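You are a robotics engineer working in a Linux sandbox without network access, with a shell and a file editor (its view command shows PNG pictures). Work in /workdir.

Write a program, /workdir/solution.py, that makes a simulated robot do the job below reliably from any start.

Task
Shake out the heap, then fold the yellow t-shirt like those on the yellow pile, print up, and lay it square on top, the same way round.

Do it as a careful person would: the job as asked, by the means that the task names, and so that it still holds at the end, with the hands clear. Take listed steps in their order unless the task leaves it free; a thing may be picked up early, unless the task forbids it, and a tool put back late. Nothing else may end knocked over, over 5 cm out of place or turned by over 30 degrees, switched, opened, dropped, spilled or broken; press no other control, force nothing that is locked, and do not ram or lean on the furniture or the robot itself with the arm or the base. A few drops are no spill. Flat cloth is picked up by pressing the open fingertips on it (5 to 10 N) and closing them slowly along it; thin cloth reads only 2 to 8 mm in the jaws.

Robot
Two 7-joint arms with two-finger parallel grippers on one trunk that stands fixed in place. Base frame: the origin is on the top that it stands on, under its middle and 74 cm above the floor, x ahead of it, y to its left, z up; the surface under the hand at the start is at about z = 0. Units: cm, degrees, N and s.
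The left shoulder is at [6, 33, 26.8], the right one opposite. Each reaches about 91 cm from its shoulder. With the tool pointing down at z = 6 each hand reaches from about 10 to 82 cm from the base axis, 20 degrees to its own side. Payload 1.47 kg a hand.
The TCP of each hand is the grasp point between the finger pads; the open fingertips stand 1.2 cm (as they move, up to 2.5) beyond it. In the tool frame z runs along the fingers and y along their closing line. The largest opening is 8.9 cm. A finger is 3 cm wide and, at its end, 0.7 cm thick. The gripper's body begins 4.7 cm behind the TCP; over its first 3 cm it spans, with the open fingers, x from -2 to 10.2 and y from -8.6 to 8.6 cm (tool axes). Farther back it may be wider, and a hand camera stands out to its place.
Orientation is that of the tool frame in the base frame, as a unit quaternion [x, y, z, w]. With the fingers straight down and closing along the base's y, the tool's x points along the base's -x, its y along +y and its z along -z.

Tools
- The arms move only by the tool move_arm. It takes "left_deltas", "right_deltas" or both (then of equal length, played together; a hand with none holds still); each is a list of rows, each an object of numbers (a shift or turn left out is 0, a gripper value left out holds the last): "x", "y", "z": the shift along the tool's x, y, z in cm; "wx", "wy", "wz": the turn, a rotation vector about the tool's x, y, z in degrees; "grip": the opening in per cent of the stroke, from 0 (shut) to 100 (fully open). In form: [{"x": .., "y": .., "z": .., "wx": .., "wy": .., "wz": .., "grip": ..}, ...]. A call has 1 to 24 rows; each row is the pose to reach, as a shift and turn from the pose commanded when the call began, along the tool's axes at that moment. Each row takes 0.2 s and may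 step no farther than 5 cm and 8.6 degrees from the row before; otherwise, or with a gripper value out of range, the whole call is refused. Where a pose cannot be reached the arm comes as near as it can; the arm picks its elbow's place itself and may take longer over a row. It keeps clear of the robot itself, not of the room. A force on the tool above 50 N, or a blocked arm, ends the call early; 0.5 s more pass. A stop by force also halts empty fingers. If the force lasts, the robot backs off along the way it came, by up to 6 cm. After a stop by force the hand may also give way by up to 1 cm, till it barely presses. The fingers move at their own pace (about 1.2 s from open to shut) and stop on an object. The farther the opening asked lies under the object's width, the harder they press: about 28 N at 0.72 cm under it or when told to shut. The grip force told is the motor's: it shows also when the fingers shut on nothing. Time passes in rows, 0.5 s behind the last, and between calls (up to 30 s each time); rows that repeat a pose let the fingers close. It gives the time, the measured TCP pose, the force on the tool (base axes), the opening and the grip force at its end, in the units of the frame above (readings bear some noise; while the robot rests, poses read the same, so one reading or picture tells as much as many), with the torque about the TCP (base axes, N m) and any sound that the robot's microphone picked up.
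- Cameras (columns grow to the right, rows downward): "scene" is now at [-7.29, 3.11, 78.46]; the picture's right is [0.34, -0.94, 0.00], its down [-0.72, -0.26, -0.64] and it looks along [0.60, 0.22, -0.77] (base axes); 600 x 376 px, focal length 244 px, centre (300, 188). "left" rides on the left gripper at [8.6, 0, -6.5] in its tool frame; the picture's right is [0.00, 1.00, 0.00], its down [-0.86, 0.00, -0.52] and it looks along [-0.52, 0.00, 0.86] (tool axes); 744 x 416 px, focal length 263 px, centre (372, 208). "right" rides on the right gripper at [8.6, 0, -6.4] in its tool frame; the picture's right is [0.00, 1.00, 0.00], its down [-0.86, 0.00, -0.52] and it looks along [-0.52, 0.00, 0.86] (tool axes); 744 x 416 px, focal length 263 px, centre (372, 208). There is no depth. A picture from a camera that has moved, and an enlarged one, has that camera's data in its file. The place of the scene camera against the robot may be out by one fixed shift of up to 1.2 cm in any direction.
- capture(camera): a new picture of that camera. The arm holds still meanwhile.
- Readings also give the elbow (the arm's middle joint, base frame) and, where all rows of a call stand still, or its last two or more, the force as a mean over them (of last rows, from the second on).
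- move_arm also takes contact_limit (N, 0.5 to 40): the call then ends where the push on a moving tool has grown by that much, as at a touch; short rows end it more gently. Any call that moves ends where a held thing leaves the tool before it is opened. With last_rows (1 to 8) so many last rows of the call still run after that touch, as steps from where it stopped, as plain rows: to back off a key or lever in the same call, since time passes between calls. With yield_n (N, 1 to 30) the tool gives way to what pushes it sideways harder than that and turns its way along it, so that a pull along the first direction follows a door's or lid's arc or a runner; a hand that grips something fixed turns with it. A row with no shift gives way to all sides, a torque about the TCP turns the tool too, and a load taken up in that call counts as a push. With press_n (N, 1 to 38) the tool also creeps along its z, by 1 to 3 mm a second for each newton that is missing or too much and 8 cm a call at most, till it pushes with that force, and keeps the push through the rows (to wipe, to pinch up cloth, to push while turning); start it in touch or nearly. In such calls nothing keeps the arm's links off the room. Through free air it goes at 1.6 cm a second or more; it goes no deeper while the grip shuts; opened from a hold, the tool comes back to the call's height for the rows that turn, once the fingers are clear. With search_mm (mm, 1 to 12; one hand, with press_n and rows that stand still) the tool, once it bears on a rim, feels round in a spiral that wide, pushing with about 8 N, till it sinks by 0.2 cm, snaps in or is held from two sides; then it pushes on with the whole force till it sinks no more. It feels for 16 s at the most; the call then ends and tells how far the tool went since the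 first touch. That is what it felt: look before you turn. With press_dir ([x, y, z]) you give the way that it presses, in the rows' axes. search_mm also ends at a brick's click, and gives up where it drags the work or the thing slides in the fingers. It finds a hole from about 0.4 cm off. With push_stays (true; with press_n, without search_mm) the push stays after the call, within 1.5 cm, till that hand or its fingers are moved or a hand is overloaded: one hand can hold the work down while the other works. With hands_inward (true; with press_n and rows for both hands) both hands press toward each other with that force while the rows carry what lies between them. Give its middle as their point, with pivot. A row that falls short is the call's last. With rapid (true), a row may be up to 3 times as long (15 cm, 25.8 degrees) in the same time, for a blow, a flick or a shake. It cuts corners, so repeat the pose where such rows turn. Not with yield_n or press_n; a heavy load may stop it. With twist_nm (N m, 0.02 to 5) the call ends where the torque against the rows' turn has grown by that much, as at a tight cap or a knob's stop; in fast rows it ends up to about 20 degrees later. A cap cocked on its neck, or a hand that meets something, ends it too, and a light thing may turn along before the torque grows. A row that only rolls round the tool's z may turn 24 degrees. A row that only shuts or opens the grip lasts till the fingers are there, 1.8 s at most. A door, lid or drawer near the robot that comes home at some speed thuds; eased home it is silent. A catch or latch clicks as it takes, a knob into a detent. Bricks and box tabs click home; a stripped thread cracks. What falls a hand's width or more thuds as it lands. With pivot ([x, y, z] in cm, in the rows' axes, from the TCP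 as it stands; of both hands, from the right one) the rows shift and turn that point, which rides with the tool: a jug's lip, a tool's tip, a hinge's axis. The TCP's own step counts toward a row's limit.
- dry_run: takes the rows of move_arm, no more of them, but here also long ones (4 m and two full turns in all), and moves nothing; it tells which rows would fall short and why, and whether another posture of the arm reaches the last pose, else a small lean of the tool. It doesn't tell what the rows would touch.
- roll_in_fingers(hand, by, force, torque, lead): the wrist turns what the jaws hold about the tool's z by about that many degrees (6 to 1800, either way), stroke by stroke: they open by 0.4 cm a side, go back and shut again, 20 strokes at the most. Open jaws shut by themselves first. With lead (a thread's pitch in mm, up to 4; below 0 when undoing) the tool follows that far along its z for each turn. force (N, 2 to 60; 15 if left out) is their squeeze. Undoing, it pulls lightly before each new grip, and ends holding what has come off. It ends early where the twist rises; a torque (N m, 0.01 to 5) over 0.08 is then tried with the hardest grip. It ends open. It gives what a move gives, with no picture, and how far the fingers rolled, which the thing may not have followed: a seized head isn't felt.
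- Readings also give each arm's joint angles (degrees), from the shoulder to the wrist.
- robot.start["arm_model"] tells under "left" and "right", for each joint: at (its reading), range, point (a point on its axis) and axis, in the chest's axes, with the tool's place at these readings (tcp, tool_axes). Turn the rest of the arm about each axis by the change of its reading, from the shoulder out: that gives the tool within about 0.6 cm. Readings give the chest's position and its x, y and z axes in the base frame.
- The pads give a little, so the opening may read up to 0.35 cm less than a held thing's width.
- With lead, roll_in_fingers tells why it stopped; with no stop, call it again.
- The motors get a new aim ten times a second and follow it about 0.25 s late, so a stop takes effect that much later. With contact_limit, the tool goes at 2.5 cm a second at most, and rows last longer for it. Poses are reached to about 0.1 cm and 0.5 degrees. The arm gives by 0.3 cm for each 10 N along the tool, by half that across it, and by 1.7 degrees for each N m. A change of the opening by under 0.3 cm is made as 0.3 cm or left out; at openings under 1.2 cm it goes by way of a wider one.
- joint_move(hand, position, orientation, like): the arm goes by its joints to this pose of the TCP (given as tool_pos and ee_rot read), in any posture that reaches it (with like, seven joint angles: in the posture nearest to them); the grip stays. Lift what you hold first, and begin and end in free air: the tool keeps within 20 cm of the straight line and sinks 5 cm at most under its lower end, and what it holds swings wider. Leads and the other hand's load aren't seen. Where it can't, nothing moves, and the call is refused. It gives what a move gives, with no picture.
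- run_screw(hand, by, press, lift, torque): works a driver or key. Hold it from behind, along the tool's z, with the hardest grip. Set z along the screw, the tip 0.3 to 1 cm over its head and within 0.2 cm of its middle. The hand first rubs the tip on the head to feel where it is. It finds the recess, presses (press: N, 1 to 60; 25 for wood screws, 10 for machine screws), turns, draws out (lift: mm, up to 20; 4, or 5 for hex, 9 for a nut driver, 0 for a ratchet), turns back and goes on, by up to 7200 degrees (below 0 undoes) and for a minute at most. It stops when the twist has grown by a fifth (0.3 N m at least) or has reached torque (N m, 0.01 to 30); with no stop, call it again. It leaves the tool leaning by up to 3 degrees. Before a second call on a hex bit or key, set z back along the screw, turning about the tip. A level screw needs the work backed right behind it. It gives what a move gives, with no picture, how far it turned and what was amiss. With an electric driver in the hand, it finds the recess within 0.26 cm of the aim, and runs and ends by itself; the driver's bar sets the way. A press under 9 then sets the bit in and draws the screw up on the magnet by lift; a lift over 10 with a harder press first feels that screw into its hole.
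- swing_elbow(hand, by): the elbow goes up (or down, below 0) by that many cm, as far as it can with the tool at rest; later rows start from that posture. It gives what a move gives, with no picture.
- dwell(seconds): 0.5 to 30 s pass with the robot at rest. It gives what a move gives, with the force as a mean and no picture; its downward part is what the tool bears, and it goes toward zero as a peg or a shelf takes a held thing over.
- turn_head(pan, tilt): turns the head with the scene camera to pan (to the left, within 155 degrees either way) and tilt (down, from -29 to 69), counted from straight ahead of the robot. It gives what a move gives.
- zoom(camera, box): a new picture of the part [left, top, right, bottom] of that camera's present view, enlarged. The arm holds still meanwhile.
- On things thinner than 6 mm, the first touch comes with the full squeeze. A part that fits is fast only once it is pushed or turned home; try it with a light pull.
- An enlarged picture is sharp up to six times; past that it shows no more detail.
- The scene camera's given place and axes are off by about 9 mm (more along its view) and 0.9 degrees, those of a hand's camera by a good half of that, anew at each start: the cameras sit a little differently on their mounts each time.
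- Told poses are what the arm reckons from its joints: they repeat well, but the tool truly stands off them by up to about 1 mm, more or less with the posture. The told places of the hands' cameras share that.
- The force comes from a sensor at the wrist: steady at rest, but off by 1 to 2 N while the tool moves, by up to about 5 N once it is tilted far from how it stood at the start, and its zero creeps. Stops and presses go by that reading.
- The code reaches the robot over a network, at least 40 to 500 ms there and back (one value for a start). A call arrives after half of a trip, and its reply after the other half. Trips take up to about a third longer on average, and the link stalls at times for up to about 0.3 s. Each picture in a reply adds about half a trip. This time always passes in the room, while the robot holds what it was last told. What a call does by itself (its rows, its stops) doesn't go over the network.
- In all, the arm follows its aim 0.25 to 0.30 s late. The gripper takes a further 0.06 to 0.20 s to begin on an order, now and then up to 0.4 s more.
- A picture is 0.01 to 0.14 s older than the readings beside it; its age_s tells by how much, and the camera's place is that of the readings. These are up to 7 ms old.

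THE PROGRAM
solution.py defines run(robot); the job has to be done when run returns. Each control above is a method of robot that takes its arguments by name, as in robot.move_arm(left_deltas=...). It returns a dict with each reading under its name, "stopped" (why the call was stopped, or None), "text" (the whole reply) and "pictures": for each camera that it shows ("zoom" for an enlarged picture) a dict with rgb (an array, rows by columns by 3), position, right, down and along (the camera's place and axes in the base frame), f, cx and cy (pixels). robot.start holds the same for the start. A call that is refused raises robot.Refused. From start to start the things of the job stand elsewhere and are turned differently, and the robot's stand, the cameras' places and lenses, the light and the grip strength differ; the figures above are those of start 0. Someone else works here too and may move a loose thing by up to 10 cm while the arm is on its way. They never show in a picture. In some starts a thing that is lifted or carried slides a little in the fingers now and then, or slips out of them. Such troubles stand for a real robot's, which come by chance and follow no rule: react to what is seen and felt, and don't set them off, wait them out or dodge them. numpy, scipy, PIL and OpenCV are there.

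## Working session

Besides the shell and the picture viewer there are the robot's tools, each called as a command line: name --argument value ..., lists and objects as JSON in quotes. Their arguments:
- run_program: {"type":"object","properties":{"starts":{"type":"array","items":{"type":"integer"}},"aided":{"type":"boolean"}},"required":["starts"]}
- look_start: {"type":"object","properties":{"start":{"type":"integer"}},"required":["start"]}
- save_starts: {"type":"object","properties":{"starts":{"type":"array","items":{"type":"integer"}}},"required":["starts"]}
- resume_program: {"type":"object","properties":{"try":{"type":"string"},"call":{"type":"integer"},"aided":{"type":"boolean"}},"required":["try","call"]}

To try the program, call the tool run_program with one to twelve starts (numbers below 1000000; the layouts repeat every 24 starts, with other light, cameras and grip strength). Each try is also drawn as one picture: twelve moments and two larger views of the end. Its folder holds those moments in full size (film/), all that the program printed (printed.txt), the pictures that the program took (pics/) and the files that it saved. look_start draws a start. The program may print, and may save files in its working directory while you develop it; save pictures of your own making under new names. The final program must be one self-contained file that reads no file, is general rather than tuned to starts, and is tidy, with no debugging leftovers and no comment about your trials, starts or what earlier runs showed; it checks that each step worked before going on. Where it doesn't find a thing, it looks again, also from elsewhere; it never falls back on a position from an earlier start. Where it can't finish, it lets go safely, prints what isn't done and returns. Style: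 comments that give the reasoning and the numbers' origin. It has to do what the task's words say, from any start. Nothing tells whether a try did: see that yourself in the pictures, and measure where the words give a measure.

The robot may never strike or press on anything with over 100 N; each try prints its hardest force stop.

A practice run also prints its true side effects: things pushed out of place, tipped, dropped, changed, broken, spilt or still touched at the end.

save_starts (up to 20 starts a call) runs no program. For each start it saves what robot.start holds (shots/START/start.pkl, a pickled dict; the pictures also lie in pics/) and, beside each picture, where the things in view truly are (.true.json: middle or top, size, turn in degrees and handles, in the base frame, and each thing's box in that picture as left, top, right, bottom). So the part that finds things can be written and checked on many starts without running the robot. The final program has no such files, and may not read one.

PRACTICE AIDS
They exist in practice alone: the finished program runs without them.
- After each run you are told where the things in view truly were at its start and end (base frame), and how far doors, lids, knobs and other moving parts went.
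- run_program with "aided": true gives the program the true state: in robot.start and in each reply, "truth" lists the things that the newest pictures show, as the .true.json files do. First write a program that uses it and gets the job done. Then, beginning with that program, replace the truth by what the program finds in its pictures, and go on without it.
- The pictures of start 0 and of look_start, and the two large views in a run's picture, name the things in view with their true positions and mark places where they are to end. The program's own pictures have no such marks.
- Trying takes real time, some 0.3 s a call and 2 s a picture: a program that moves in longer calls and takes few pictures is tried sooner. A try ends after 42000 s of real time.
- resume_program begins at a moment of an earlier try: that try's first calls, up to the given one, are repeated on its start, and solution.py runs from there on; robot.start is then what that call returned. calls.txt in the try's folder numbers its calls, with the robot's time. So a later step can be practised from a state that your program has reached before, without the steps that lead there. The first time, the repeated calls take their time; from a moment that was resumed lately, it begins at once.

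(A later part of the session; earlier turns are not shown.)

```bash
cd /workdir; cat src/c_arm.py
```

```text
# -------------------------------------------------------------------- motion

ENOUGH = 3.0    # more clearance than this earns nothing: the room is known to about 2 cm
TOO_TIGHT = -0.6  # the balls stand out of the real arm by about this much
TIP = 2.6       # height of the TCP when nearly shut fingertips touch the table
HOVER = 12.0    # from here a hand camera sees 9 cm all round the coming grip
AJAR = 45       # per cent: 4 cm between the fingertips
STROKE = 0.089  # cm of opening for each per cent
ONE_PLY = 0.1   # what a ply of this cloth reads in the jaws; empty, they read 0

Ways = namedtuple("Ways", "paths joints rooms costs")
Plan = namedtuple("Plan", "worth room paths")


def merit(clearance):
    return np.minimum(clearance, ENOUGH) + 4 * np.minimum(clearance - 1, 0)


def need(clearance):
    if clearance < TOO_TIGHT:
        raise Trouble("there is no room for the arms there")


def standing(joints):
    return Ways(np.zeros((1, 1, 6)), joints[None, None], vec(99), vec(0))


def foreseen(room, hand, paths, joints, load=()):
    """What paths would bring that set out from these joints. An arm that stands too tight
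    already may still move, so long as that gets no worse."""
    joints = joints_along(hand, paths, joints)
    rooms = room.clearance(hand, paths, joints, load)
    lengths = norm(np.diff(paths[..., :3], axis=1)).sum(1)
    return Ways(paths, joints, rooms[:, 1:].min(-1) - np.minimum(rooms[:, 0], 0), lengths / 40)


def best_together(choices):
    """Picks one way for each hand, out of hand -> Ways, so that the arms also keep apart."""
    left, right = (Ways(*(field[np.argsort(ways.costs - merit(ways.rooms))[:20]] for field in ways))
                   for ways in (choices[LEFT], choices[RIGHT]))
    rooms, gaps = np.minimum.outer(left.rooms, right.rooms), gaps_between(left.joints, right.joints)
    worths = merit(np.minimum(rooms, gaps)) - np.add.outer(left.costs, right.costs) + 0.1 * np.minimum(gaps - 10, 0)
    i, j = np.unravel_index(np.argmax(worths), worths.shape)
    # The robot guards its arms against each other, so a near miss there does no harm.
    return Plan(worths[i, j], min(rooms[i, j], max(gaps[i, j], gaps[i, j] / 4)), {LEFT: left.paths[i], RIGHT: right.paths[j]})


def ways_to_work(room, hand, points, closing, slack, lean=0.0, strict=False, holding=None):
    """The ways to pinch at the first point and carry on through the others, with the jaws
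    closing along the given headings or up to slack degrees off them. From the given lean the
    tool may tip about the closing line, which keeps both fingertips on the table.
    A strict work tips half as far, and uses its slack only where there is no room without.
    holding is the pose and the joints of a hand that has its grip already."""
    points = np.asarray(points, float)
    yaws = np.broadcast_to(closing, len(points)) + 90.0
    yaws = yaws - 180 * np.round(np.mean(yaws - bearing(hand, points)) / 180)
    kinds = np.array(list(product((-180, 0, 180), np.arange(-slack, slack + 1, 15), (0, -10, 10, -20, 20))), float)
    yaws = yaws + kinds[:, :1] + kinds[:, 1:2]
    winding = abs(yaws - bearing(hand, points)).max(1)
    kinds, yaws = (a[winding <= max(180, winding.min())] for a in (kinds, yaws))
    paths = np.concatenate([np.broadcast_to(points, yaws.shape + (3,)), yaws[..., None],
                            kinds[:, 2, None, None] / (1 + strict) * along(yaws) + lean], -1)
    paths[:, 1:] = within_reach(hand, paths[:, 1:])
    costs = abs(kinds[:, 1]) / (3 if strict else 50) + (kinds[:, 2] / 14) ** 2
    start, joints = raised(paths[:, :1], HOVER - TIP), None
    if holding:
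        start[:], joints = holding
        paths[:, :1] = start
        costs = costs + abs(paths[:, 1, 3] - start[:, 0, 3]) / 60
    fine = np.concatenate([start, subdivide(paths, 3), raised(paths[:, -1:], HOVER - TIP)], 1)
    joints = joints_along(hand, fine, joints)
    return Ways(paths, joints, room.clearance(hand, fine, joints).min(-1), costs)


def plan_pair(room, works):
    """Shares two works (arguments of ways_to_work) out to the hands."""
    return max((best_together({hand: ways_to_work(room, hand, *work) for hand, work in zip(order, works)})
                for order in (HANDS, HANDS[::-1])), key=lambda plan: plan.worth)


def leans_between(start, goal, t, yaws):
    """Leans that blend from one pose's to another's while they turn with the tool."""
    first, last = (complex(*p[4:]) * np.exp(1j * np.radians(yaws - p[3])) for p in (start, goal))
    blend = first + t * (last - first)
    return np.stack([blend.real, blend.imag], -1)


def paths_between(hand, start, goal):
    """Paths through free air: straight or round the shoulder, level or over a rise."""
    t = np.linspace(0, 1, 17)[:, None]
    swell = np.minimum(1, 4 * np.minimum(t, 1 - t))[:, 0]
    straight = start + t * (goal - start)
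    straight[:, 4:] = leans_between(start, goal, t[:, 0], straight[:, 3])
    ends, centre = np.array([start, goal]), SHOULDER[hand][:2]
    angles = np.interp(t[:, 0], (0, 1), bearing(hand, ends))
    radii = np.interp(t[:, 0], (0, 1), norm(ends[:, :2] - centre))
    paths = []
    rounds = [(None, 0), (0, 0), (15, -15), (17, -12), (19, -8), (20, 0), (22, 0), (24, 0), (28, 0), (36, 0)]
    for (radius, lean), level in product(rounds, (None, min(start[2], goal[2]), 22, 32, 42, 50)):
        path = straight.copy()
        if radius is not None:
            path[:, :2] = centre + along(angles) * (radii + swell * (radius - radii) * (radius > 0))[:, None]
            path[:, 4:] += along(angles) * (lean * swell)[:, None]
        if level is not None:
            path[:, 2] += swell * (max(level, min(start[2], goal[2])) - path[:, 2])
        paths.append(path)
    paths = np.array(paths)
    paths[:, 1:-1] = within_reach(hand, paths[:, 1:-1])
    return paths


def paths_round(hand, start, goal):
    """Paths that draw in, swing round the shoulder with the hand flat to it, and go out again.
    So hand and load fit between the arm's own base and the mast, which are 25 cm apart.
    Higher than the base there is room for other turns of the hand."""
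    ends, centre = np.array([start, goal]), SHOULDER[hand][:2]
    angles = bearing(hand, ends)
    polar = np.c_[angles, norm(ends[:, :2] - centre), ends[:, 2], ends[:, 3] - angles, (0, 1), (1, 1)]
    stops = []
    flat = product((16.5, 19, 22), (0, 32, 44), (90, -90), (0.05, 0.3), (0, 1))
    high = product((16.5, 20, 25), (52,), (-140, -40, 0, 40, 140), (0.05, 0.3), (1,))
    for radius, level, side, early, leaning in (*flat, *high):
        swing = polar + np.outer((early, -early), polar[1] - polar[0])
        swing[:, [1, 2, 3, 5]] = radius, max(level, ends[:, 2].min()), side, leaning
        stops.append([polar[0], swing[0], swing.mean(0), swing[1], polar[1]])
    angle, radius, z, yaw, t, leaning = np.moveaxis(subdivide(np.array(stops), 4), -1, 0)
    paths = np.dstack([centre + along(angle) * radius[..., None], z, angle + yaw,
                       leans_between(start, goal, t, angle + yaw) * leaning[..., None]])
    paths[:, 1:-1] = within_reach(hand, paths[:, 1:-1])
    return paths


def joint_way(room, hand, start, goal, other, load=()):
    """A way from some joints to a pose, past the other arm, in legs over each of which the joints
    turn evenly. Gives its room and its stops. The stock ways keep the elbow up; where they are
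    tight, their stops are moved at random, round by round, and the best are kept."""
    other = balls_of(OTHER[hand], other)

    def judge(stops):
        joints = subdivide(np.insert(stops, 0, start, 1), 5)
        tcp, upward = tcp_of(hand, joints), links(hand, joints)[1][..., 6, 2, :]
        apart = (cdist(balls_of(hand, joints).reshape(-1, 3), other) - RADII).min(1).reshape(tcp.shape[:2] + (-1,)) - RADII
        rooms = np.minimum(room.clearance(hand, tcp, joints, load), apart.min(-1))
        rooms = rooms[:, 1:] - np.minimum(rooms[:, :1], 0)
        # joint_move lets the tool stray by 20 cm from the straight line and sink by 5 cm.
        lowest = np.minimum(tcp[:, :-1:5, 2], tcp[:, 5::5, 2]).repeat(5, 1)
        lowest = np.maximum(lowest, min(tcp[0, 0, 2], goal[2]))
        rooms = np.min([rooms, 17 - norm(tcp - subdivide(tcp[:, ::5], 5))[:, 1:], 2 * (3.5 + tcp[:, 1:, 2] - lowest)], 0)
        turning = abs(np.diff(joints[:, ::5], axis=1)).max(2)
        # A load should keep hanging the same way from the jaws.
        tilted = norm(upward - np.linspace(upward[0, 0], upward[0, -1], upward.shape[1])) ** 2
        costs = turning.sum(1) / 200 + (turning > 0).sum(1) / 3 + len(load) * (tilted.max(1) + tilted.mean(1))
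        return rooms.min(1), merit(rooms.min(1)) + merit(rooms).mean(1) - costs

    here, last = poses_of(hand, start), elbow_up(hand, goal)
    postures = elbow_up(hand, np.r_[paths_between(hand, here, goal), paths_round(hand, here, goal)][:, [4, 5, 8, 11, 12, 16]])
    stops = np.concatenate([postures[:1, [5] * 4], *(postures[:, k] for k in ([2, 5, 5, 5], [1, 3, 5, 5], [0, 2, 4, 5]))])
    rooms, worths = judge(stops)
    if load or rooms[worths.argmax()] < min(ENOUGH, room.clearance(hand, goal, last, load) - 0.3):
        random = np.random.default_rng(0)
        for spread in np.geomspace(9, 1.5, 24):
            best = stops[np.argsort(-worths)[:8]]
            moved = np.repeat(best, 15, 0)
            moved[:, :3] += spread * random.normal(size=(len(moved), 3, 7)) * (random.random((len(moved), 3, 1)) < 0.5)
            stops = np.r_[best, moved]
            rooms, worths = judge(stops)
    stops = stops[worths.argmax()]
    return rooms[worths.argmax()], stops[norm(np.diff(stops, axis=0, prepend=np.inf)) > 0]


class Arms:
    """Moves the arms and keeps the newest readings."""

    def __init__(self, robot, room):
        self.robot, self.room, self.last = robot, room, robot.start

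    def call(self, control, **arguments):
        try:
            reply = getattr(self.robot, control)(**arguments)
        except self.robot.Refused as refusal:
            raise Trouble(f"{control} was refused: {refusal}") from None
        if "left_tool_pos" in reply:
            self.last = reply
        return reply

    def reading(self, hand, name):
        return np.array(self.last[f"{hand}_{name}"], float)

    def axes(self, hand):
        return Rotation.from_quat(self.reading(hand, "ee_rot")).as_matrix()

    def pose(self, hand):
        return pose_of(hand, self.reading(hand, "tool_pos"), self.axes(hand), self.joints(hand)[6])

    def joints(self, hand):
        return self.reading(hand, "joint angles") * JOINT_SENSE[hand]

    def holds(self, hand, least=ONE_PLY):
        """Jaws that were told to open read 2.6 cm or more."""
        return least < self.reading(hand, "gripper_width") < 2.2

    def play(self, tracks, grips=None, **options):
        """Runs hand -> poses, one a row. grips: hand -> an opening, or one for each row."""
        count = len(next(iter(tracks.values())))
        for first in range(0, count, 24):
            arguments, fast = dict(options), False
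            for hand, track in tracks.items():
                part, axes = track[first:first + 24], self.axes(hand)
                turns = Rotation.from_matrix(axes.T @ tool_axes(part))
                rows = np.c_[(part[:, :3] - self.reading(hand, "tool_pos")) @ axes, turns.as_rotvec(degrees=True)]
                steps = np.diff(rows, axis=0, prepend=0)
                fast = fast or norm(steps[:, :3]).max() > 4.7 or norm(steps[:, 3:]).max() > 8.2
                rows = [dict(zip(("x", "y", "z", "wx", "wy", "wz"), row.tolist())) for row in rows]
                if grips and hand in grips:
                    for row, grip in zip(rows, np.broadcast_to(np.array(grips[hand], float), count)[first:]):
                        if not np.isnan(grip):
                            row["grip"] = float(grip)
                arguments[hand + "_deltas"] = rows
            if fast:
                arguments["rapid"] = True
            self.check_stop(self.call("move_arm", **arguments))

    def check_stop(self, reply):
        """Any stop but for a slip means that something stands nearer than it was seen."""
        if reply["stopped"]:
            if "left the tool" not in reply["stopped"]:
                self.room.doubt = min(self.room.doubt + 1, 3)
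            raise Trouble(f"a move was stopped: {reply['stopped']}")

    def paced(self, paths, step, turn=None):
        """Rows along hand -> path, evenly spaced by at most step cm and turn degrees."""
        turn = turn or (7.5 if step < 4.7 else 22.0)
        fine, effort = {}, 1e-6
        for hand, path in paths.items():
            fine[hand] = subdivide(np.vstack([self.pose(hand), path]), 6)
            turns = Rotation.from_matrix(tool_axes(fine[hand]))
            effort = np.max(np.broadcast_arrays(effort, norm(np.diff(fine[hand][:, :3], axis=0)) / step,
                                                np.degrees((turns[:-1].inv() * turns[1:]).magnitude()) / turn), 0)
        spent = np.r_[0, np.cumsum(effort)]
        marks = np.linspace(0, spent[-1], int(np.ceil(spent[-1])) + 1)[1:]
        return {hand: np.stack([np.interp(marks, spent, c) for c in path.T], -1) for hand, path in fine.items()}

    def foresee(self, hand, paths, load=()):
        return foreseen(self.room, hand, paths, self.joints(hand), load)

    def follow(self, paths, step=4.5, turn=None, grips=None, exact=2.0):
        tracks = self.paced(paths, step, turn)
        for hand, track in tracks.items():
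            path = subdivide(np.vstack([self.pose(hand), track]), 2)[None]
            if self.foresee(hand, path).rooms[0] < TOO_TIGHT:
                self.raise_elbow(hand, 1)
                need(self.foresee(hand, path).rooms[0] + 0.5)
        self.play(tracks, grips)
        for hand, track in tracks.items():
            if norm(self.pose(hand)[:3] - track[-1, :3]) > exact:
                raise Trouble(f"the {hand} arm fell short")

    def sidestep(self, paths):
        """The paths, shifted all alike by up to 6 cm if that makes room."""
        shifts = np.array([np.r_[x, y, np.zeros(4)] for x, y in product((0, -2, 2, -4, 4, -6, 6), repeat=2)])
        tries = {hand: within_reach(hand, path + shifts[:, None]) for hand, path in paths.items()}
        rooms = [self.foresee(hand, subdivide(np.insert(ways, 0, self.pose(hand), 1), 3)).rooms for hand, ways in tries.items()]
        best = np.argmax(merit(np.min(rooms, 0) + 1) - norm(shifts) / 3)
        return {hand: ways[best] for hand, ways in tries.items()}

    def raise_elbow(self, hand, slack):
        lack = links(hand, elbow_up(hand, self.pose(hand)))[0][3, 2] - self.reading(hand, "elbow")[2]
        if lack > slack:
            self.check_stop(self.call("swing_elbow", hand=hand, by=float(lack)))

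    def as_they_stand(self):
        return {hand: standing(self.joints(hand)) for hand in HANDS}

    def row_plan(self, goals, load):
        """Rows for all hands at once. They serve only where no elbow wanders sideways."""
        choices = self.as_they_stand()
        for hand, goal in goals.items():
            ways, posture = self.foresee(hand, paths_between(hand, self.pose(hand), goal), load), elbow_up(hand, goal)
            wander = norm(links(hand, ways.joints[:, -1])[0][:, 3] - links(hand, posture)[0][3])
            wound = abs(ways.joints[:, -1] - posture).max(-1)
            choices[hand] = ways._replace(rooms=np.where((wander < 10) & (wound < 50), ways.rooms, -9))
        return best_together(choices)

    def joint_plan(self, goals, load):
        """Joint moves for one hand after the other: their room, and their (hand, joints) stops."""
        plans = []
        for order in permutations(goals):
            now, rooms, moves = {hand: self.joints(hand) for hand in HANDS}, [], []
            for hand in order:
                clear, stops = joint_way(self.room, hand, now[hand], goals[hand], now[OTHER[hand]], load)
                now[hand] = stops[-1]
                rooms.append(clear)
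                moves += [(hand, stop) for stop in stops]
            plans.append((min(rooms), moves))
            if min(rooms) >= ENOUGH:
                break
        return max(plans, key=lambda plan: plan[0])

    def joint_move(self, hand, joints):
        """True if the arm got to these joints. The robot's own way bends away from the even one,
        so near a wall it is given short legs. Where it finds no way, the tool goes in rows."""
        start = self.joints(hand)
        walls = (self.room.gaps(balls_of(hand, np.linspace(start, joints, 13))) - RADII).min()
        legs = int(np.ceil(abs(joints - start).max() / max(35, 20 * walls)))
        for stop in np.linspace(start, joints, legs + 1)[1:]:
            path = poses_of(hand, np.linspace(self.joints(hand), stop, 7)[1:])
            try:
                reply = self.call("joint_move", hand=hand, position=path[-1, :3].tolist(),
                                  orientation=Rotation.from_matrix(tool_axes(path[-1])).as_quat().tolist(),
                                  like=(stop * JOINT_SENSE[hand]).tolist())
            except Trouble:
                self.follow({hand: path}, 4.0, 12.0)
            else:
                self.check_stop(reply)
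            if abs(self.joints(hand) - stop).max() > 12:
                return False
        return True

    def travel(self, goals, load=()):
        """Takes one hand or both through free air to their goals, ending with the elbows up, as
        all plans count on that: in rows, or by the joints where that leaves more room.
        An arm that has left its planned posture gets a new plan from where it stands."""
        for _ in range(4):
            rows = self.row_plan(goals, load)
            clear, moves = self.joint_plan(goals, load) if rows.room < ENOUGH else (-99, [])
            need(max(rows.room, clear))
            if rows.room >= max(min(clear - 0.5, ENOUGH), TOO_TIGHT):
                # Fast rows cut corners, so they need room, and they would swing a load.
                step, turn = (4.0, 12.0) if load else (float(np.clip(3 * rows.room, 4.5, 10)), 20.0)
                self.follow({hand: rows.paths[hand][1:] for hand in goals}, step, turn)
                return
            if all(self.joint_move(*move) for move in moves):
                return
        raise Trouble("an arm does not keep to its way")

    def rest_pose(self, hand):
        """Ahead of its shoulder and high, the arm hides nothing of the table's middle."""
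        spots = np.array([pose(hand, SHOULDER[hand][:2] + 23 * along(-SIDE[hand] * a), 32) for a in (0, 10, 20, 30)])
        return spots[np.argmax(np.minimum(self.room.clearance_at(hand, spots), ENOUGH + 1))]

    def park(self, hands=HANDS):
        goals = {hand: self.rest_pose(hand) for hand in hands}
        goals = {hand: goal for hand, goal in goals.items() if norm(goal[:3] - self.pose(hand)[:3]) > 1}
        if goals:
            self.travel(goals)

    def touch(self, grips, opening, force):
        """Sets the open fingertips on the cloth at hand -> pose; gives the options that keep the press."""
        self.follow({h: [raised(p, 3.5), raised(p, 0.7)] for h, p in grips.items()}, 2.5, grips=dict.fromkeys(grips, opening))
        press = {"press_n": force}
        if len(grips) == 1:
            press["press_dir"] = (-UP @ self.axes(*grips)).tolist()
        for _ in range(4):
            self.call("move_arm", **press, **{hand + "_deltas": [{}] * 3 for hand in grips})
            if all(self.reading(hand, "force")[2] > 0.43 * force for hand in grips):
                break
        return press

    def stroke(self, press, draws, first, last):
        """Moves the pressed fingertips slowly from one opening to another, while each hand slides
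        by its draw; that can keep one finger in its place. The fingers lag by over half a row."""
        rows = {}
        for hand, draw in draws.items():
            x, y, z = (draw @ self.axes(hand)).tolist()
            rows[hand + "_deltas"] = [{"x": x * t, "y": y * t, "z": z * t, "grip": float(first + share * (last - first))}
                                      for t, share in ((0.15, 0.25), (0.4, 0.5), (0.65, 0.75), (0.9, 1), (1, 1), (1, 1))]
        self.call("move_arm", **press, **rows)

    def pinch(self, grips, opening, draws=None, force=7):
        self.stroke(self.touch(grips, opening, force), draws or dict.fromkeys(grips, np.zeros(3)), opening, 0)

    def splay(self, press, hands, first, last):
        """Opens the pressed fingertips, which smooths the cloth between them. They draw back as
        they open, by 1.3 cm and mostly near the stroke's end; the hand follows for two thirds of it."""
        sink = 0.85 * (last ** 2 - first ** 2) / 100 ** 2
        self.stroke(press, {hand: sink * self.axes(hand)[:, 2] for hand in hands}, first, last)

    def check_hold(self, hands):
        for hand in hands:
            if not self.holds(hand):
                raise Trouble(f"the {hand} hand holds no cloth")

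    def let_go(self, hands, opening=AJAR):
        """Opens where the hands are, then draws those that are low straight up out of the cloth."""
        rise = np.outer(vec(0.1, 0.2, 0.3, 0.5, 2.0, 5.0, 9.0), vec(0, 0, 1, 0, 0, 0))
        self.play({h: self.pose(h) + rise * (self.pose(h)[2] < 20) for h in hands}, dict.fromkeys(hands, opening))
```

```bash
cd /workdir; sed -n 1,400p src/d_job.py
```

```text
# ---------------------------------------------------------------------- the job

PILE_TOP = 4.1        # two folded shirts
PILE_SIZE = vec(18.3, 22.3)  # in plan views
PACKET_LENGTH = 23.5  # the roll of the fold takes up about 1 cm of this
FOLD_LINE = LENGTH - PACKET_LENGTH
# A pinch doubles what it takes. The front alone is 2 plies in the jaws, with the back 4, with a flap 8.
BOTH_LAYERS, ALL_LAYERS = 0.28, 0.62
# Opening and press for a pinch through all layers, and what is tried next if it takes too few.
DEEP_PINCHES = ((65, 7), (85, 10), (100, 10))
HALF_INSET, HALF_LEAN = 2.0, 10
# A hand's camera on its tool, and the middle of what it sees clear of the fingers: the field
# runs from 7 degrees on one side of the tool's z to 38 on the other, so it is 0.9 heights long.
CAMERA, CLEAR_VIEW = vec(8.6, 0, -6.5), vec(-0.32, 0, 1)
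PACKET_VIEW = 40  # a camera's height for a packet, which is 29 cm from corner to corner
# From the heap to the pile takes about 6 minutes. There is patience for three or four attempts.
LAST_RESTART, PATIENCE = 820, 1350
MISSED = "it is not on it at all"


def side_tuck(frame, side, hem=0.0, shoulder=41.6):
    """Both hands' works to fold a side under. They pinch the crease at hem and shoulder, lift it
    till the flap hangs free, and lay it down toward the flap, which so trails under the body."""
    tracks = []
    for y, lift in ((hem + 1.8, 10.0), (shoulder - 1.8, 14.5)):
        out, z = np.transpose([(0, 0), (-3, 4), (-lift - 2, lift), (2 - lift, lift - 2), (-1.5, 2.3), (1, 0.9)])
        tracks.append(np.c_[side * (crease_x(y) + out - AJAR * STROKE / 2), y + 0 * z, TIP + z])
    # The hands draw apart by 1 cm, which keeps the crease straight.
    gap = tracks[1] - tracks[0]
    span = norm(gap[0]) + vec(0, 1, 1, 1, 1, 0.5)
    spread = (span - norm(gap))[:, None] / 2 * unit(gap[0])
    return [(frame.world(track), frame.angle - 90 * side, 15) for track in (tracks[0] - spread, tracks[1] + spread)]


def half_tuck(frame, sides=(-7.5, 7.5), y=FOLD_LINE, opening=DEEP_PINCHES[0][0]):
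    """The same across the strip, with the hem as the flap. The jaws close exactly along the strip,
    and the hands lean apart, as they are wider than their grips are far from each other."""
    bite = opening * STROKE / 2
    depth, lift = PACKET_LENGTH - bite, y - bite + 2
    ahead, z = np.transpose([(0, 0), (3, 4), (depth + 2, lift), (depth - 2, lift - 2), (1.5, 3.2), (-1, 1.8)])
    return [(frame.world(np.c_[x - k * HALF_INSET + 0 * z, y + ahead, TIP + z]), frame.angle, 15,
             -k * HALF_LEAN * frame.axes[0], True) for k, x in zip((-1, 1), sides)]


def all_tucks(frame, sides=(1, -1)):
    return [side_tuck(frame, k) for k in sides] + [half_tuck(frame)]


# The ways to hold a packet by its fold: the tool's yaw, and how far it is tipped about the closing line.
HOLDS = np.array(list(product((90, -90), (0, 10, -10, 20, -20, 30, -30, 40, -40))), float)


def packet_ways(room, hand, fold, options, costs):
    """For each hold, the best of some options to take the shut fingertips through a list of
    stops (ahead of the fold, height, lean toward the collar)."""
    yaws = fold.angle + HOLDS[:, :1]
    upright = tool_axes(np.c_[np.zeros((len(HOLDS), 3)), yaws, HOLDS[:, 1:] * along(yaws[:, 0])])
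    ahead, z, lean = np.reshape(options, (-1, 3)).T
    axes = Rotation.from_rotvec(np.outer(lean, np.r_[fold.axes[0], 0]), degrees=True).as_matrix() @ upright[:, None]
    tcp = fold.world(np.c_[0 * z, ahead, z]) - TIP * axes[..., 2]
    paths = pose_of(hand, tcp.reshape(-1, 3), axes.reshape(-1, 3, 3), 0).reshape(-1, len(options[0]), 6)
    paths[..., 3] = np.degrees(np.unwrap(np.radians(paths[..., 3])))
    fine = subdivide(paths, 2)
    rooms = room.clearance(hand, fine, joints_along(hand, fine)).min(-1).reshape(len(HOLDS), -1)
    worths = merit(rooms) - costs
    best = np.arange(len(HOLDS)) * len(options) + worths.argmax(1)
    return Plan(worths.max(1), rooms.ravel()[best], paths[best])


BITES = ((60, 3.8), (75, 4.8))  # opening, and how much of the packet it takes; the second after a poor first
LAY_LEAN, OVERHANG = 45, 5


def lifting_ways(room, hand, fold, bite=BITES[0][1]):
    """The packet is stood up on its collar end. At the grip the tool leans by 8 degrees,
    so that one finger stands on the packet and the other on the table."""
    depth = PACKET_LENGTH - bite
    stops = [(bite, 0.5, 8), (bite + 0.3, 3, 8), (bite + 1.5, 6, 8), (bite + 0.2 * depth, 0.55 * depth, 4),
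             (bite + 0.55 * depth, 0.95 * depth, 0), (bite + 0.7 * depth, PILE_TOP + depth + 4, 0)]
    return packet_ways(room, hand, fold, [stops], 0)


def laying_ways(room, hand, fold, bite=BITES[0][1]):
    """The collar end is set down a little too far, and drawn into its place as the fold comes
    down. The fingers lean toward the collar, so that the cloth leaves them nearly level and
    keeps no hump. Where room is short, the lean and that distance give way."""
    end, depth, options, costs = bite - 0.5, PACKET_LENGTH - bite, [], []
    for lean, kept, overhang in product((0, 15, 30, LAY_LEAN, 55), (1, 0.3), (0, 2, 3.5, OVERHANG)):
        back, last = end + depth + overhang - 2.5 * np.sin(np.radians(lean)), kept * min(lean, LAY_LEAN)
        stops = [(12, depth + 4, 0), (back, depth + 3, lean), (back, depth - 0.5, lean),
                 (end + 0.5 * depth - 0.5, 0.7 * depth - 1, (lean + last) / 2), (end + 2.5, 3.8, last), (end, 1.4, last),
                 (end - 4, 3.5, last)]
        options.append(np.array(stops) + (0, PILE_TOP, 0))
        costs.append((abs(lean - LAY_LEAN) + LAY_LEAN - last) / 18 + (OVERHANG - overhang) / 3)
    return packet_ways(room, hand, fold, options, np.array(costs))


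def carry_plan(up, down):
    """The tool holds the packet alike at both ends, so that it hangs straight."""
    worths = np.minimum(up.worth, down.worth) + 0.3 * (up.worth + down.worth) - (HOLDS[:, 1] / 12) ** 2
    best = worths.argmax()
    return Plan(worths[best], min(up.room[best], down.room[best]), (up.paths[best], down.paths[best]))


def lay_profile(depth):
    """(ahead, z) from shaking to lying, for cloth that hangs `depth` cm from the fingertips.
    It touches down at a shallow slope, so the lowest edge trails instead of tucking under,
    and is drawn a little at the end to pull it smooth."""
    top = depth + TIP + 3
    return np.array([[depth / 2, top + 10], [depth + 3, top], [depth - 5, top - 7], [3, TIP + 2.2], [0, TIP + 0.8]])


HEM_SPAN, HEM_DEPTH = 26.5, LENGTH - 2.5  # between the hands, and hanging from them
NARROW = 30  # per cent: an opening that takes a corner and little else
LOAD = [(k * 6.0, depth, 4.0) for k in (1, -1) for depth in (5, 14)]  # the hanging packet, as balls


class Layout:
    """Finds places on the table where the cloth has room and the hands can do their work."""

    CELL = 3

    def __init__(self, room, things):
        self.room = room
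        self.grid = lattice(np.arange(-18, 85, self.CELL), np.arange(-60, 62, self.CELL))
        self.free = np.minimum(room.free(self.grid), norm(self.grid[..., None, :] - things).min(-1) - 4)
        self.reach = {}
        for hand, high in product(HANDS, (False, True)):
            rooms = []
            for turn in (-100, 0, 100) if high else (-120, -60, 0, 60, 120):
                poses = np.concatenate([at_height(self.grid, 46.0 if high else TIP),
                                        bearing(hand, self.grid)[..., None] + turn, 0 * self.grid], -1)
                rooms.append(room.clearance_at(hand, within_reach(hand, poses) if high else poses))
            self.reach[hand, high] = np.maximum(np.max(rooms, 0), -10)

    def value(self, layer, points):
        cells = np.moveaxis((points[..., :2] - self.grid[0, 0]) / self.CELL, -1, 0)
        return ndimage.map_coordinates(layer, cells, order=1, cval=-20)

    def places(self, cloth, tasks, angles, hands=HANDS):
        """For each angle the best frame and its room. cloth: local points that must lie on free
        table; tasks: pairs of lists of local points, one list for each hand."""
        origins = lattice(np.arange(4, 70, 1.5), np.arange(-44, 46, 1.5)).reshape(-1, 2)
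        found = []
        for angle in angles:
            turned = Frame((0, 0), angle)

            def reached(hand, points):
                return np.min([self.value(self.reach[hand, p[2] > 25], origins + p[:2]) for p in turned.world(points)], 0)

            rooms = [self.value(self.free, origins + p) for p in turned.world(cloth)]
            for first, second in tasks:
                rooms.append(np.max([np.minimum(reached(h, first), reached(OTHER[h], second)) for h in hands], 0))
            # Of places that are all roomy enough, the one with the most room all round is taken.
            rooms = np.array(rooms)
            best = np.argmax(np.minimum(rooms.min(0), ENOUGH + 2) + 0.1 * np.minimum(rooms, 12).mean(0))
            found.append((rooms[:, best].min(), Frame(origins[best], angle)))
        return found

    def flat_places(self):
        """Frames for the open shirt, with what each is worth to the folds that follow."""
        tasks = [[work[0][[0, 2, -1]] for work in fold] for fold in all_tucks(Frame((0, 0), 90))]
        tasks.append([np.insert(lay_profile(HEM_DEPTH)[[1, -1]], 0, k * HEM_SPAN / 2, 1) for k in (1, -1)])
        found = []
        for clear, frame in self.places(PATTERN.outline[::20], tasks, np.arange(-180, 180, 15)):
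            if clear > -1:
                worths = [plan_pair(self.room, fold).worth for fold in all_tucks(frame)]
                found.append((min(merit(clear), *worths) + 0.3 * np.mean(worths), frame))
        return found


class Job:
    def __init__(self, robot):
        self.first_pictures = list(robot.start["pictures"].values())
        self.room = find_room(self.first_pictures)
        self.arms = Arms(robot, self.room)
        self.head, self.offsets = None, [np.zeros(2)]
        self.pile = self.pile_views = self.pile_hand = self.layout = self.flat_places = None
        self.done = []  # what was done to the shirt since it was last shaken out
        self.shakes = 0  # how often it was shaken out since it last lay fit to be folded

    def begin(self, what):
        self.done.append(what)
        print(f"{self.arms.last['clock']:.0f} s: {what}")

    def early(self):
        """Whether there is still time to begin anew."""
        return self.arms.last["clock"] < LAST_RESTART

    # ---- looking

    def picture(self, camera):
        return self.arms.call("capture", camera=camera)["pictures"][camera]

    def scene(self, pan, tilt):
        if self.head != (pan, tilt):
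            self.arms.call("turn_head", pan=pan, tilt=tilt)
            self.head = pan, tilt
        return self.picture("scene")

    def look_down(self, hand, centre, z, height, turn=0):
        """The patch at a place, as a hand's camera sees it from a height above it.
        turn is the side that the camera should be on, counted from the bearing."""
        out = bearing(hand, centre)
        turns, leans = lattice(np.arange(-170, 171, 20), (0, 10, -10, 20, 30)).reshape(-1, 2).T
        views = np.c_[np.zeros((len(turns), 3)), out + turns, np.outer(leans, along(out))]
        views[:, :3] = at_height(centre, z) - tool_axes(views) @ (CAMERA + height * CLEAR_VIEW)
        worths = merit(self.room.clearance_at(hand, views)) - abs(turns - turn) / (50 if turn else 200) - abs(leans) / 10
        self.arms.travel({hand: views[np.argmax(worths)]})
        seen = patches(self.picture(hand), self.room, z)
        return min(seen, key=lambda patch: norm(patch.centre - centre) - patch.area / 30, default=None)

    @staticmethod
    def nearer_hand(point):
        return min(HANDS, key=lambda hand: norm(point - SHOULDER[hand][:2]))

    def measure_packet(self, hand, centre, z, turn=0):
        """Looks at a folded shirt from above, again if it is not in the middle of the view."""
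        for _ in range(3):
            patch = self.look_down(hand, centre, z, PACKET_VIEW, turn)
            if patch is None:
                break
            if not patch.cut and norm(patch.centre - centre) < 3.5:
                return Packet(patch)
            centre = patch.centre
        raise Trouble("no folded shirt is seen there")

    def find_pile(self, pictures):
        """The first yellow patch that proves from near to be a square packet, and the hand that saw it."""
        seen = [patch for picture in pictures for patch in patches(picture, self.room, PILE_TOP)]
        for patch in sorted(seen, key=lambda p: -p.box()[3] - min(len(p.printed()), 200) / 1000):
            hand = self.nearer_hand(patch.centre)
            try:
                pile = self.measure_packet(hand, patch.centre, PILE_TOP)
            except Trouble:
                continue
            if pile.fill > SQUARE + 0.04:
                return pile, hand
        return None, None

    def survey(self):
        """Finds the pile and what else lies on the table, and where the shirt can be folded."""
        pictures = []
        for views in (((-115, 58), (-55, 58), (0, 58)), ((-150, 50), (-85, 66), (-25, 45), (55, 58), (115, 58))):
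            self.arms.park()
            fresh = [self.picture(hand) for hand in HANDS] + [self.scene(*view) for view in views]
            pictures += fresh
            self.room = self.arms.room = find_room(self.first_pictures + pictures)
            self.pile, self.pile_hand = self.find_pile(fresh)
            if self.pile:
                break
        else:
            raise Trouble("the yellow pile was not found")
        patch = self.pile.patch
        things = [other_things(picture, self.room) for picture in pictures + [patch.picture]]
        self.layout = Layout(self.room, np.concatenate(things + [patch.points[::23], patch.outline[::6]]))
        down, places = laying_ways(self.room, self.pile_hand, self.pile_fold()), []
        for worth, frame in self.layout.flat_places():
            up = lifting_ways(self.room, self.pile_hand, Frame(frame.world((0, FOLD_LINE)), frame.angle))
            places.append((worth + 0.5 * carry_plan(up, down).worth, frame))
        if not places:
            raise Trouble("no place on the table has room for folding")
        self.flat_places = places
        self.arms.park()

    def measure_pile(self):
        """Two looks with the hand turned opposite ways, so that the error of the camera's mount cancels."""
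        first = self.measure_packet(self.pile_hand, self.pile.origin, PILE_TOP, 90)
        second = self.measure_packet(self.pile_hand, first.origin, PILE_TOP, -90)
        self.pile_views, self.pile = (first, second), copy(second)
        Frame.__init__(self.pile, (first.origin + second.origin) / 2, first.angle + wrap(second.angle - first.angle) / 2)

    def trued(self, picture):
        """A picture of the head's camera, shifted by what the hands' cameras found it to be off."""
        offset = np.median(self.offsets, 0)
        return dict(picture, position=picture["position"] + np.r_[offset, 0], offset=offset)

    def off_pile(self, points):
        """How far points lie outside the pile's rectangle (negative: inside)."""
        return (abs(self.pile.local(points)) - PILE_SIZE / 2).max(-1)

    def look(self):
        """The loose shirt as the head sees it, enlarged; None if it is nowhere beside the pile."""
        for pan, tilt in ((0, 58), (40, 58), (-40, 58), (0, 40), (-90, 62), (-140, 58), (100, 62)):
            picture = self.trued(self.scene(pan, tilt))
            loose = [p for p in patches(picture, self.room, 0.5) if p.area * np.mean(self.off_pile(p.points) > 5) > 60]
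            if loose and not loose[0].cut:
                pixels = project(picture, at_height(loose[0].outline, 0.5))
                box = np.r_[np.maximum(pixels.min(0) - 12, 0), np.minimum(pixels.max(0) + 12, picture["rgb"].shape[1::-1])]
                enlarged = self.arms.call("zoom", camera="scene", box=box.astype(int).tolist())["pictures"]["zoom"]
                return min(patches(self.trued(enlarged), self.room, 0.5) + loose[:1],
                           key=lambda p: norm(p.centre - loose[0].centre) + 3 * (p is loose[0]))
        return None

    # ---- gripping

    def hover(self, patch, grips, near):
        """Goes over the grips, where each hand's camera tells how far the place is to be corrected."""
        self.arms.travel({hand: raised(grip, HOVER - TIP) for hand, grip in grips.items()})
        return {hand: self.correction(patch, hand, grip[:2], near) for hand, grip in grips.items()}

    def take(self, patch, paths, opening=AJAR, crease=False):
        """Pinches at the start of each path; a hand that comes up empty tries farther in.
        At a crease the finger on the body's side keeps its place, both hands are corrected alike,
        so that the crease keeps its direction, and the front alone will not do, as it would
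        slide on the back. Gives the corrections."""
        arms = self.arms
        draws = {h: crease * unit(path[1, :2] - path[0, :2]) * opening * STROKE / 2 for h, path in paths.items()}
        starts = {hand: shifted(path[0], -draws[hand]) for hand, path in paths.items()}
        shifts = self.hover(patch, starts, 11.0 if crease else 9.0)
        if crease:
            shifts = dict.fromkeys(shifts, np.mean(list(shifts.values()), 0))
        empty = list(paths)
        for deeper in (0, 1, 2):
            grips = {h: shifted(starts[h], shifts[h] + deeper * patch.inward(starts[h][:2], 5.0)[0]) for h in empty}
            arms.pinch(grips, opening, {hand: np.r_[draws[hand], 0] for hand in empty})
            empty = [hand for hand in empty if not arms.holds(hand, BOTH_LAYERS if crease and deeper < 2 else ONE_PLY)]
            if not empty:
                return shifts
            arms.let_go(empty, opening)
        raise Trouble("the cloth would not be pinched")

    def correction(self, patch, hand, point, near):
        shift, agreement = realign(patch, self.picture(hand), point, near)
        if agreement < 0.85 or abs(shift).max() > 6:
            raise Trouble("the cloth is not where it was seen")
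        if "offset" in patch.picture:
            self.offsets.append(patch.picture["offset"] + shift)
        return shift

    @staticmethod
    def rim_grip(patch, point):
        """Just inside the rim, closing across it: that takes the edge and little else."""
        point = patch.outline[np.argmin(norm(patch.outline - point))]
        inward = patch.inward(point, 3.5)[0]
        return point + 1.6 * inward, heading(inward)

    def shake(self, tops, times):
        beat = vec(-11, -11, 0, 0)
        self.arms.play({h: top + np.outer(np.tile(beat, times), vec(0, 0, 1, 0, 0, 0)) for h, top in tops.items()})

    # ---- opening the heap

    def trail_plan(self, patch, tip, hand):
        """A way to lift the shirt by one tip and draw it out toward that hand's own side."""
        point, closing = self.rim_grip(patch, tip)
        idle = standing(elbow_up(OTHER[hand], self.arms.rest_pose(OTHER[hand])))
        task = [(0, 0, 12), (0, 50, 58)], [(0, 30, TIP), (0, 46, TIP)]
        cloth = list(product((-9, 0, 9), (10, 20, 30, 40, 52))) + [(0, 0)]
        plans = []
        for clear, frame in self.layout.places(cloth, [task], -90 * SIDE[hand] + vec(-20, -10, 0, 10, 20), [hand]):
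            points = np.r_[at_height([point, point], vec(TIP, 16)), frame.world([(0, 36, 66), (0, 52, 57), (0, 0, 12)])]
            # The tool turns with the arm, as a twist does no harm to cloth hanging from one tip.
            turn = bearing(hand, points) - bearing(hand, point)
            plan = best_together({hand: ways_to_work(self.room, hand, points, closing + turn, 45), OTHER[hand]: idle})
            plans.append(Plan(plan.worth + merit(clear), plan.room, {hand: plan.paths[hand]}))
        return max(plans, key=lambda plan: plan.worth)

    def trail(self, patch, paths):
        """Lifts, shakes and draws out the shirt. What hung lowest then lies farthest from the hand."""
        (hand, path), = paths.items()
        self.take(patch, paths)
        self.arms.follow({hand: path[1:3]}, 11, exact=8)
        self.shake({hand: path[2]}, 2)
        self.arms.follow({hand: path[3]}, 7, exact=8)
        self.arms.follow({hand: path[4]})
        self.arms.check_hold([hand])
        patch = self.look()
        if patch is None:
            raise Trouble("the shirt is not in view")
        return hand, patch, patch.farthest(lambda p: norm(p - path[4, :2]))

    def shake_out(self, patch):
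        """Hung from any point, a shirt's lowest point is one of its corners, and hung from that,
        the corner across from it. Ends with the shirt laid down from these two."""
        arms, heaped, self.done = self.arms, patch.area < 500, []
        self.shakes += 1
        print(f"{arms.last['clock']:.0f} s: shaking out")
        if heaped:
            patch = self.look_down(self.nearer_hand(patch.centre), patch.centre, 1.0, 34) or patch
            arms.park([OTHER[self.nearer_hand(patch.centre)]])
            tips = sorted(patch.tips(), key=lambda tip: patch.inward(tip, 6.0)[1])
        else:
            # What hung lowest between two hands is a corner already.
            a, b = patch.ends()
            tips = sorted(patch.tips(), key=lambda tip: -abs(Frame(a, heading(b - a)).local(tip)[0]))
        # Collar and hem lead to each other too. The way out of that is another tip, or else a new heap.
        tips = tips[self.shakes % 4 == 3:][:3]
        plans = [self.trail_plan(patch, tip, self.nearer_hand(patch.centre if heaped else tip)) for tip in tips]
        plan = max(plans, key=lambda plan: min(plan.room, 1.0), default=Plan(0, -9, None))
        if plan.room < TOO_TIGHT or self.shakes % 4 == 0:
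            self.fetch(patch)
            return
        for count in range(3):
            hand, patch, tip = self.trail(patch, plan.paths)
            held = arms.pose(hand)
            # From corner to corner the shirt reaches 43 cm and more from under the raised hand.
            if count == 2 or (count >= heaped and norm(tip - held[:2]) > 41):
```

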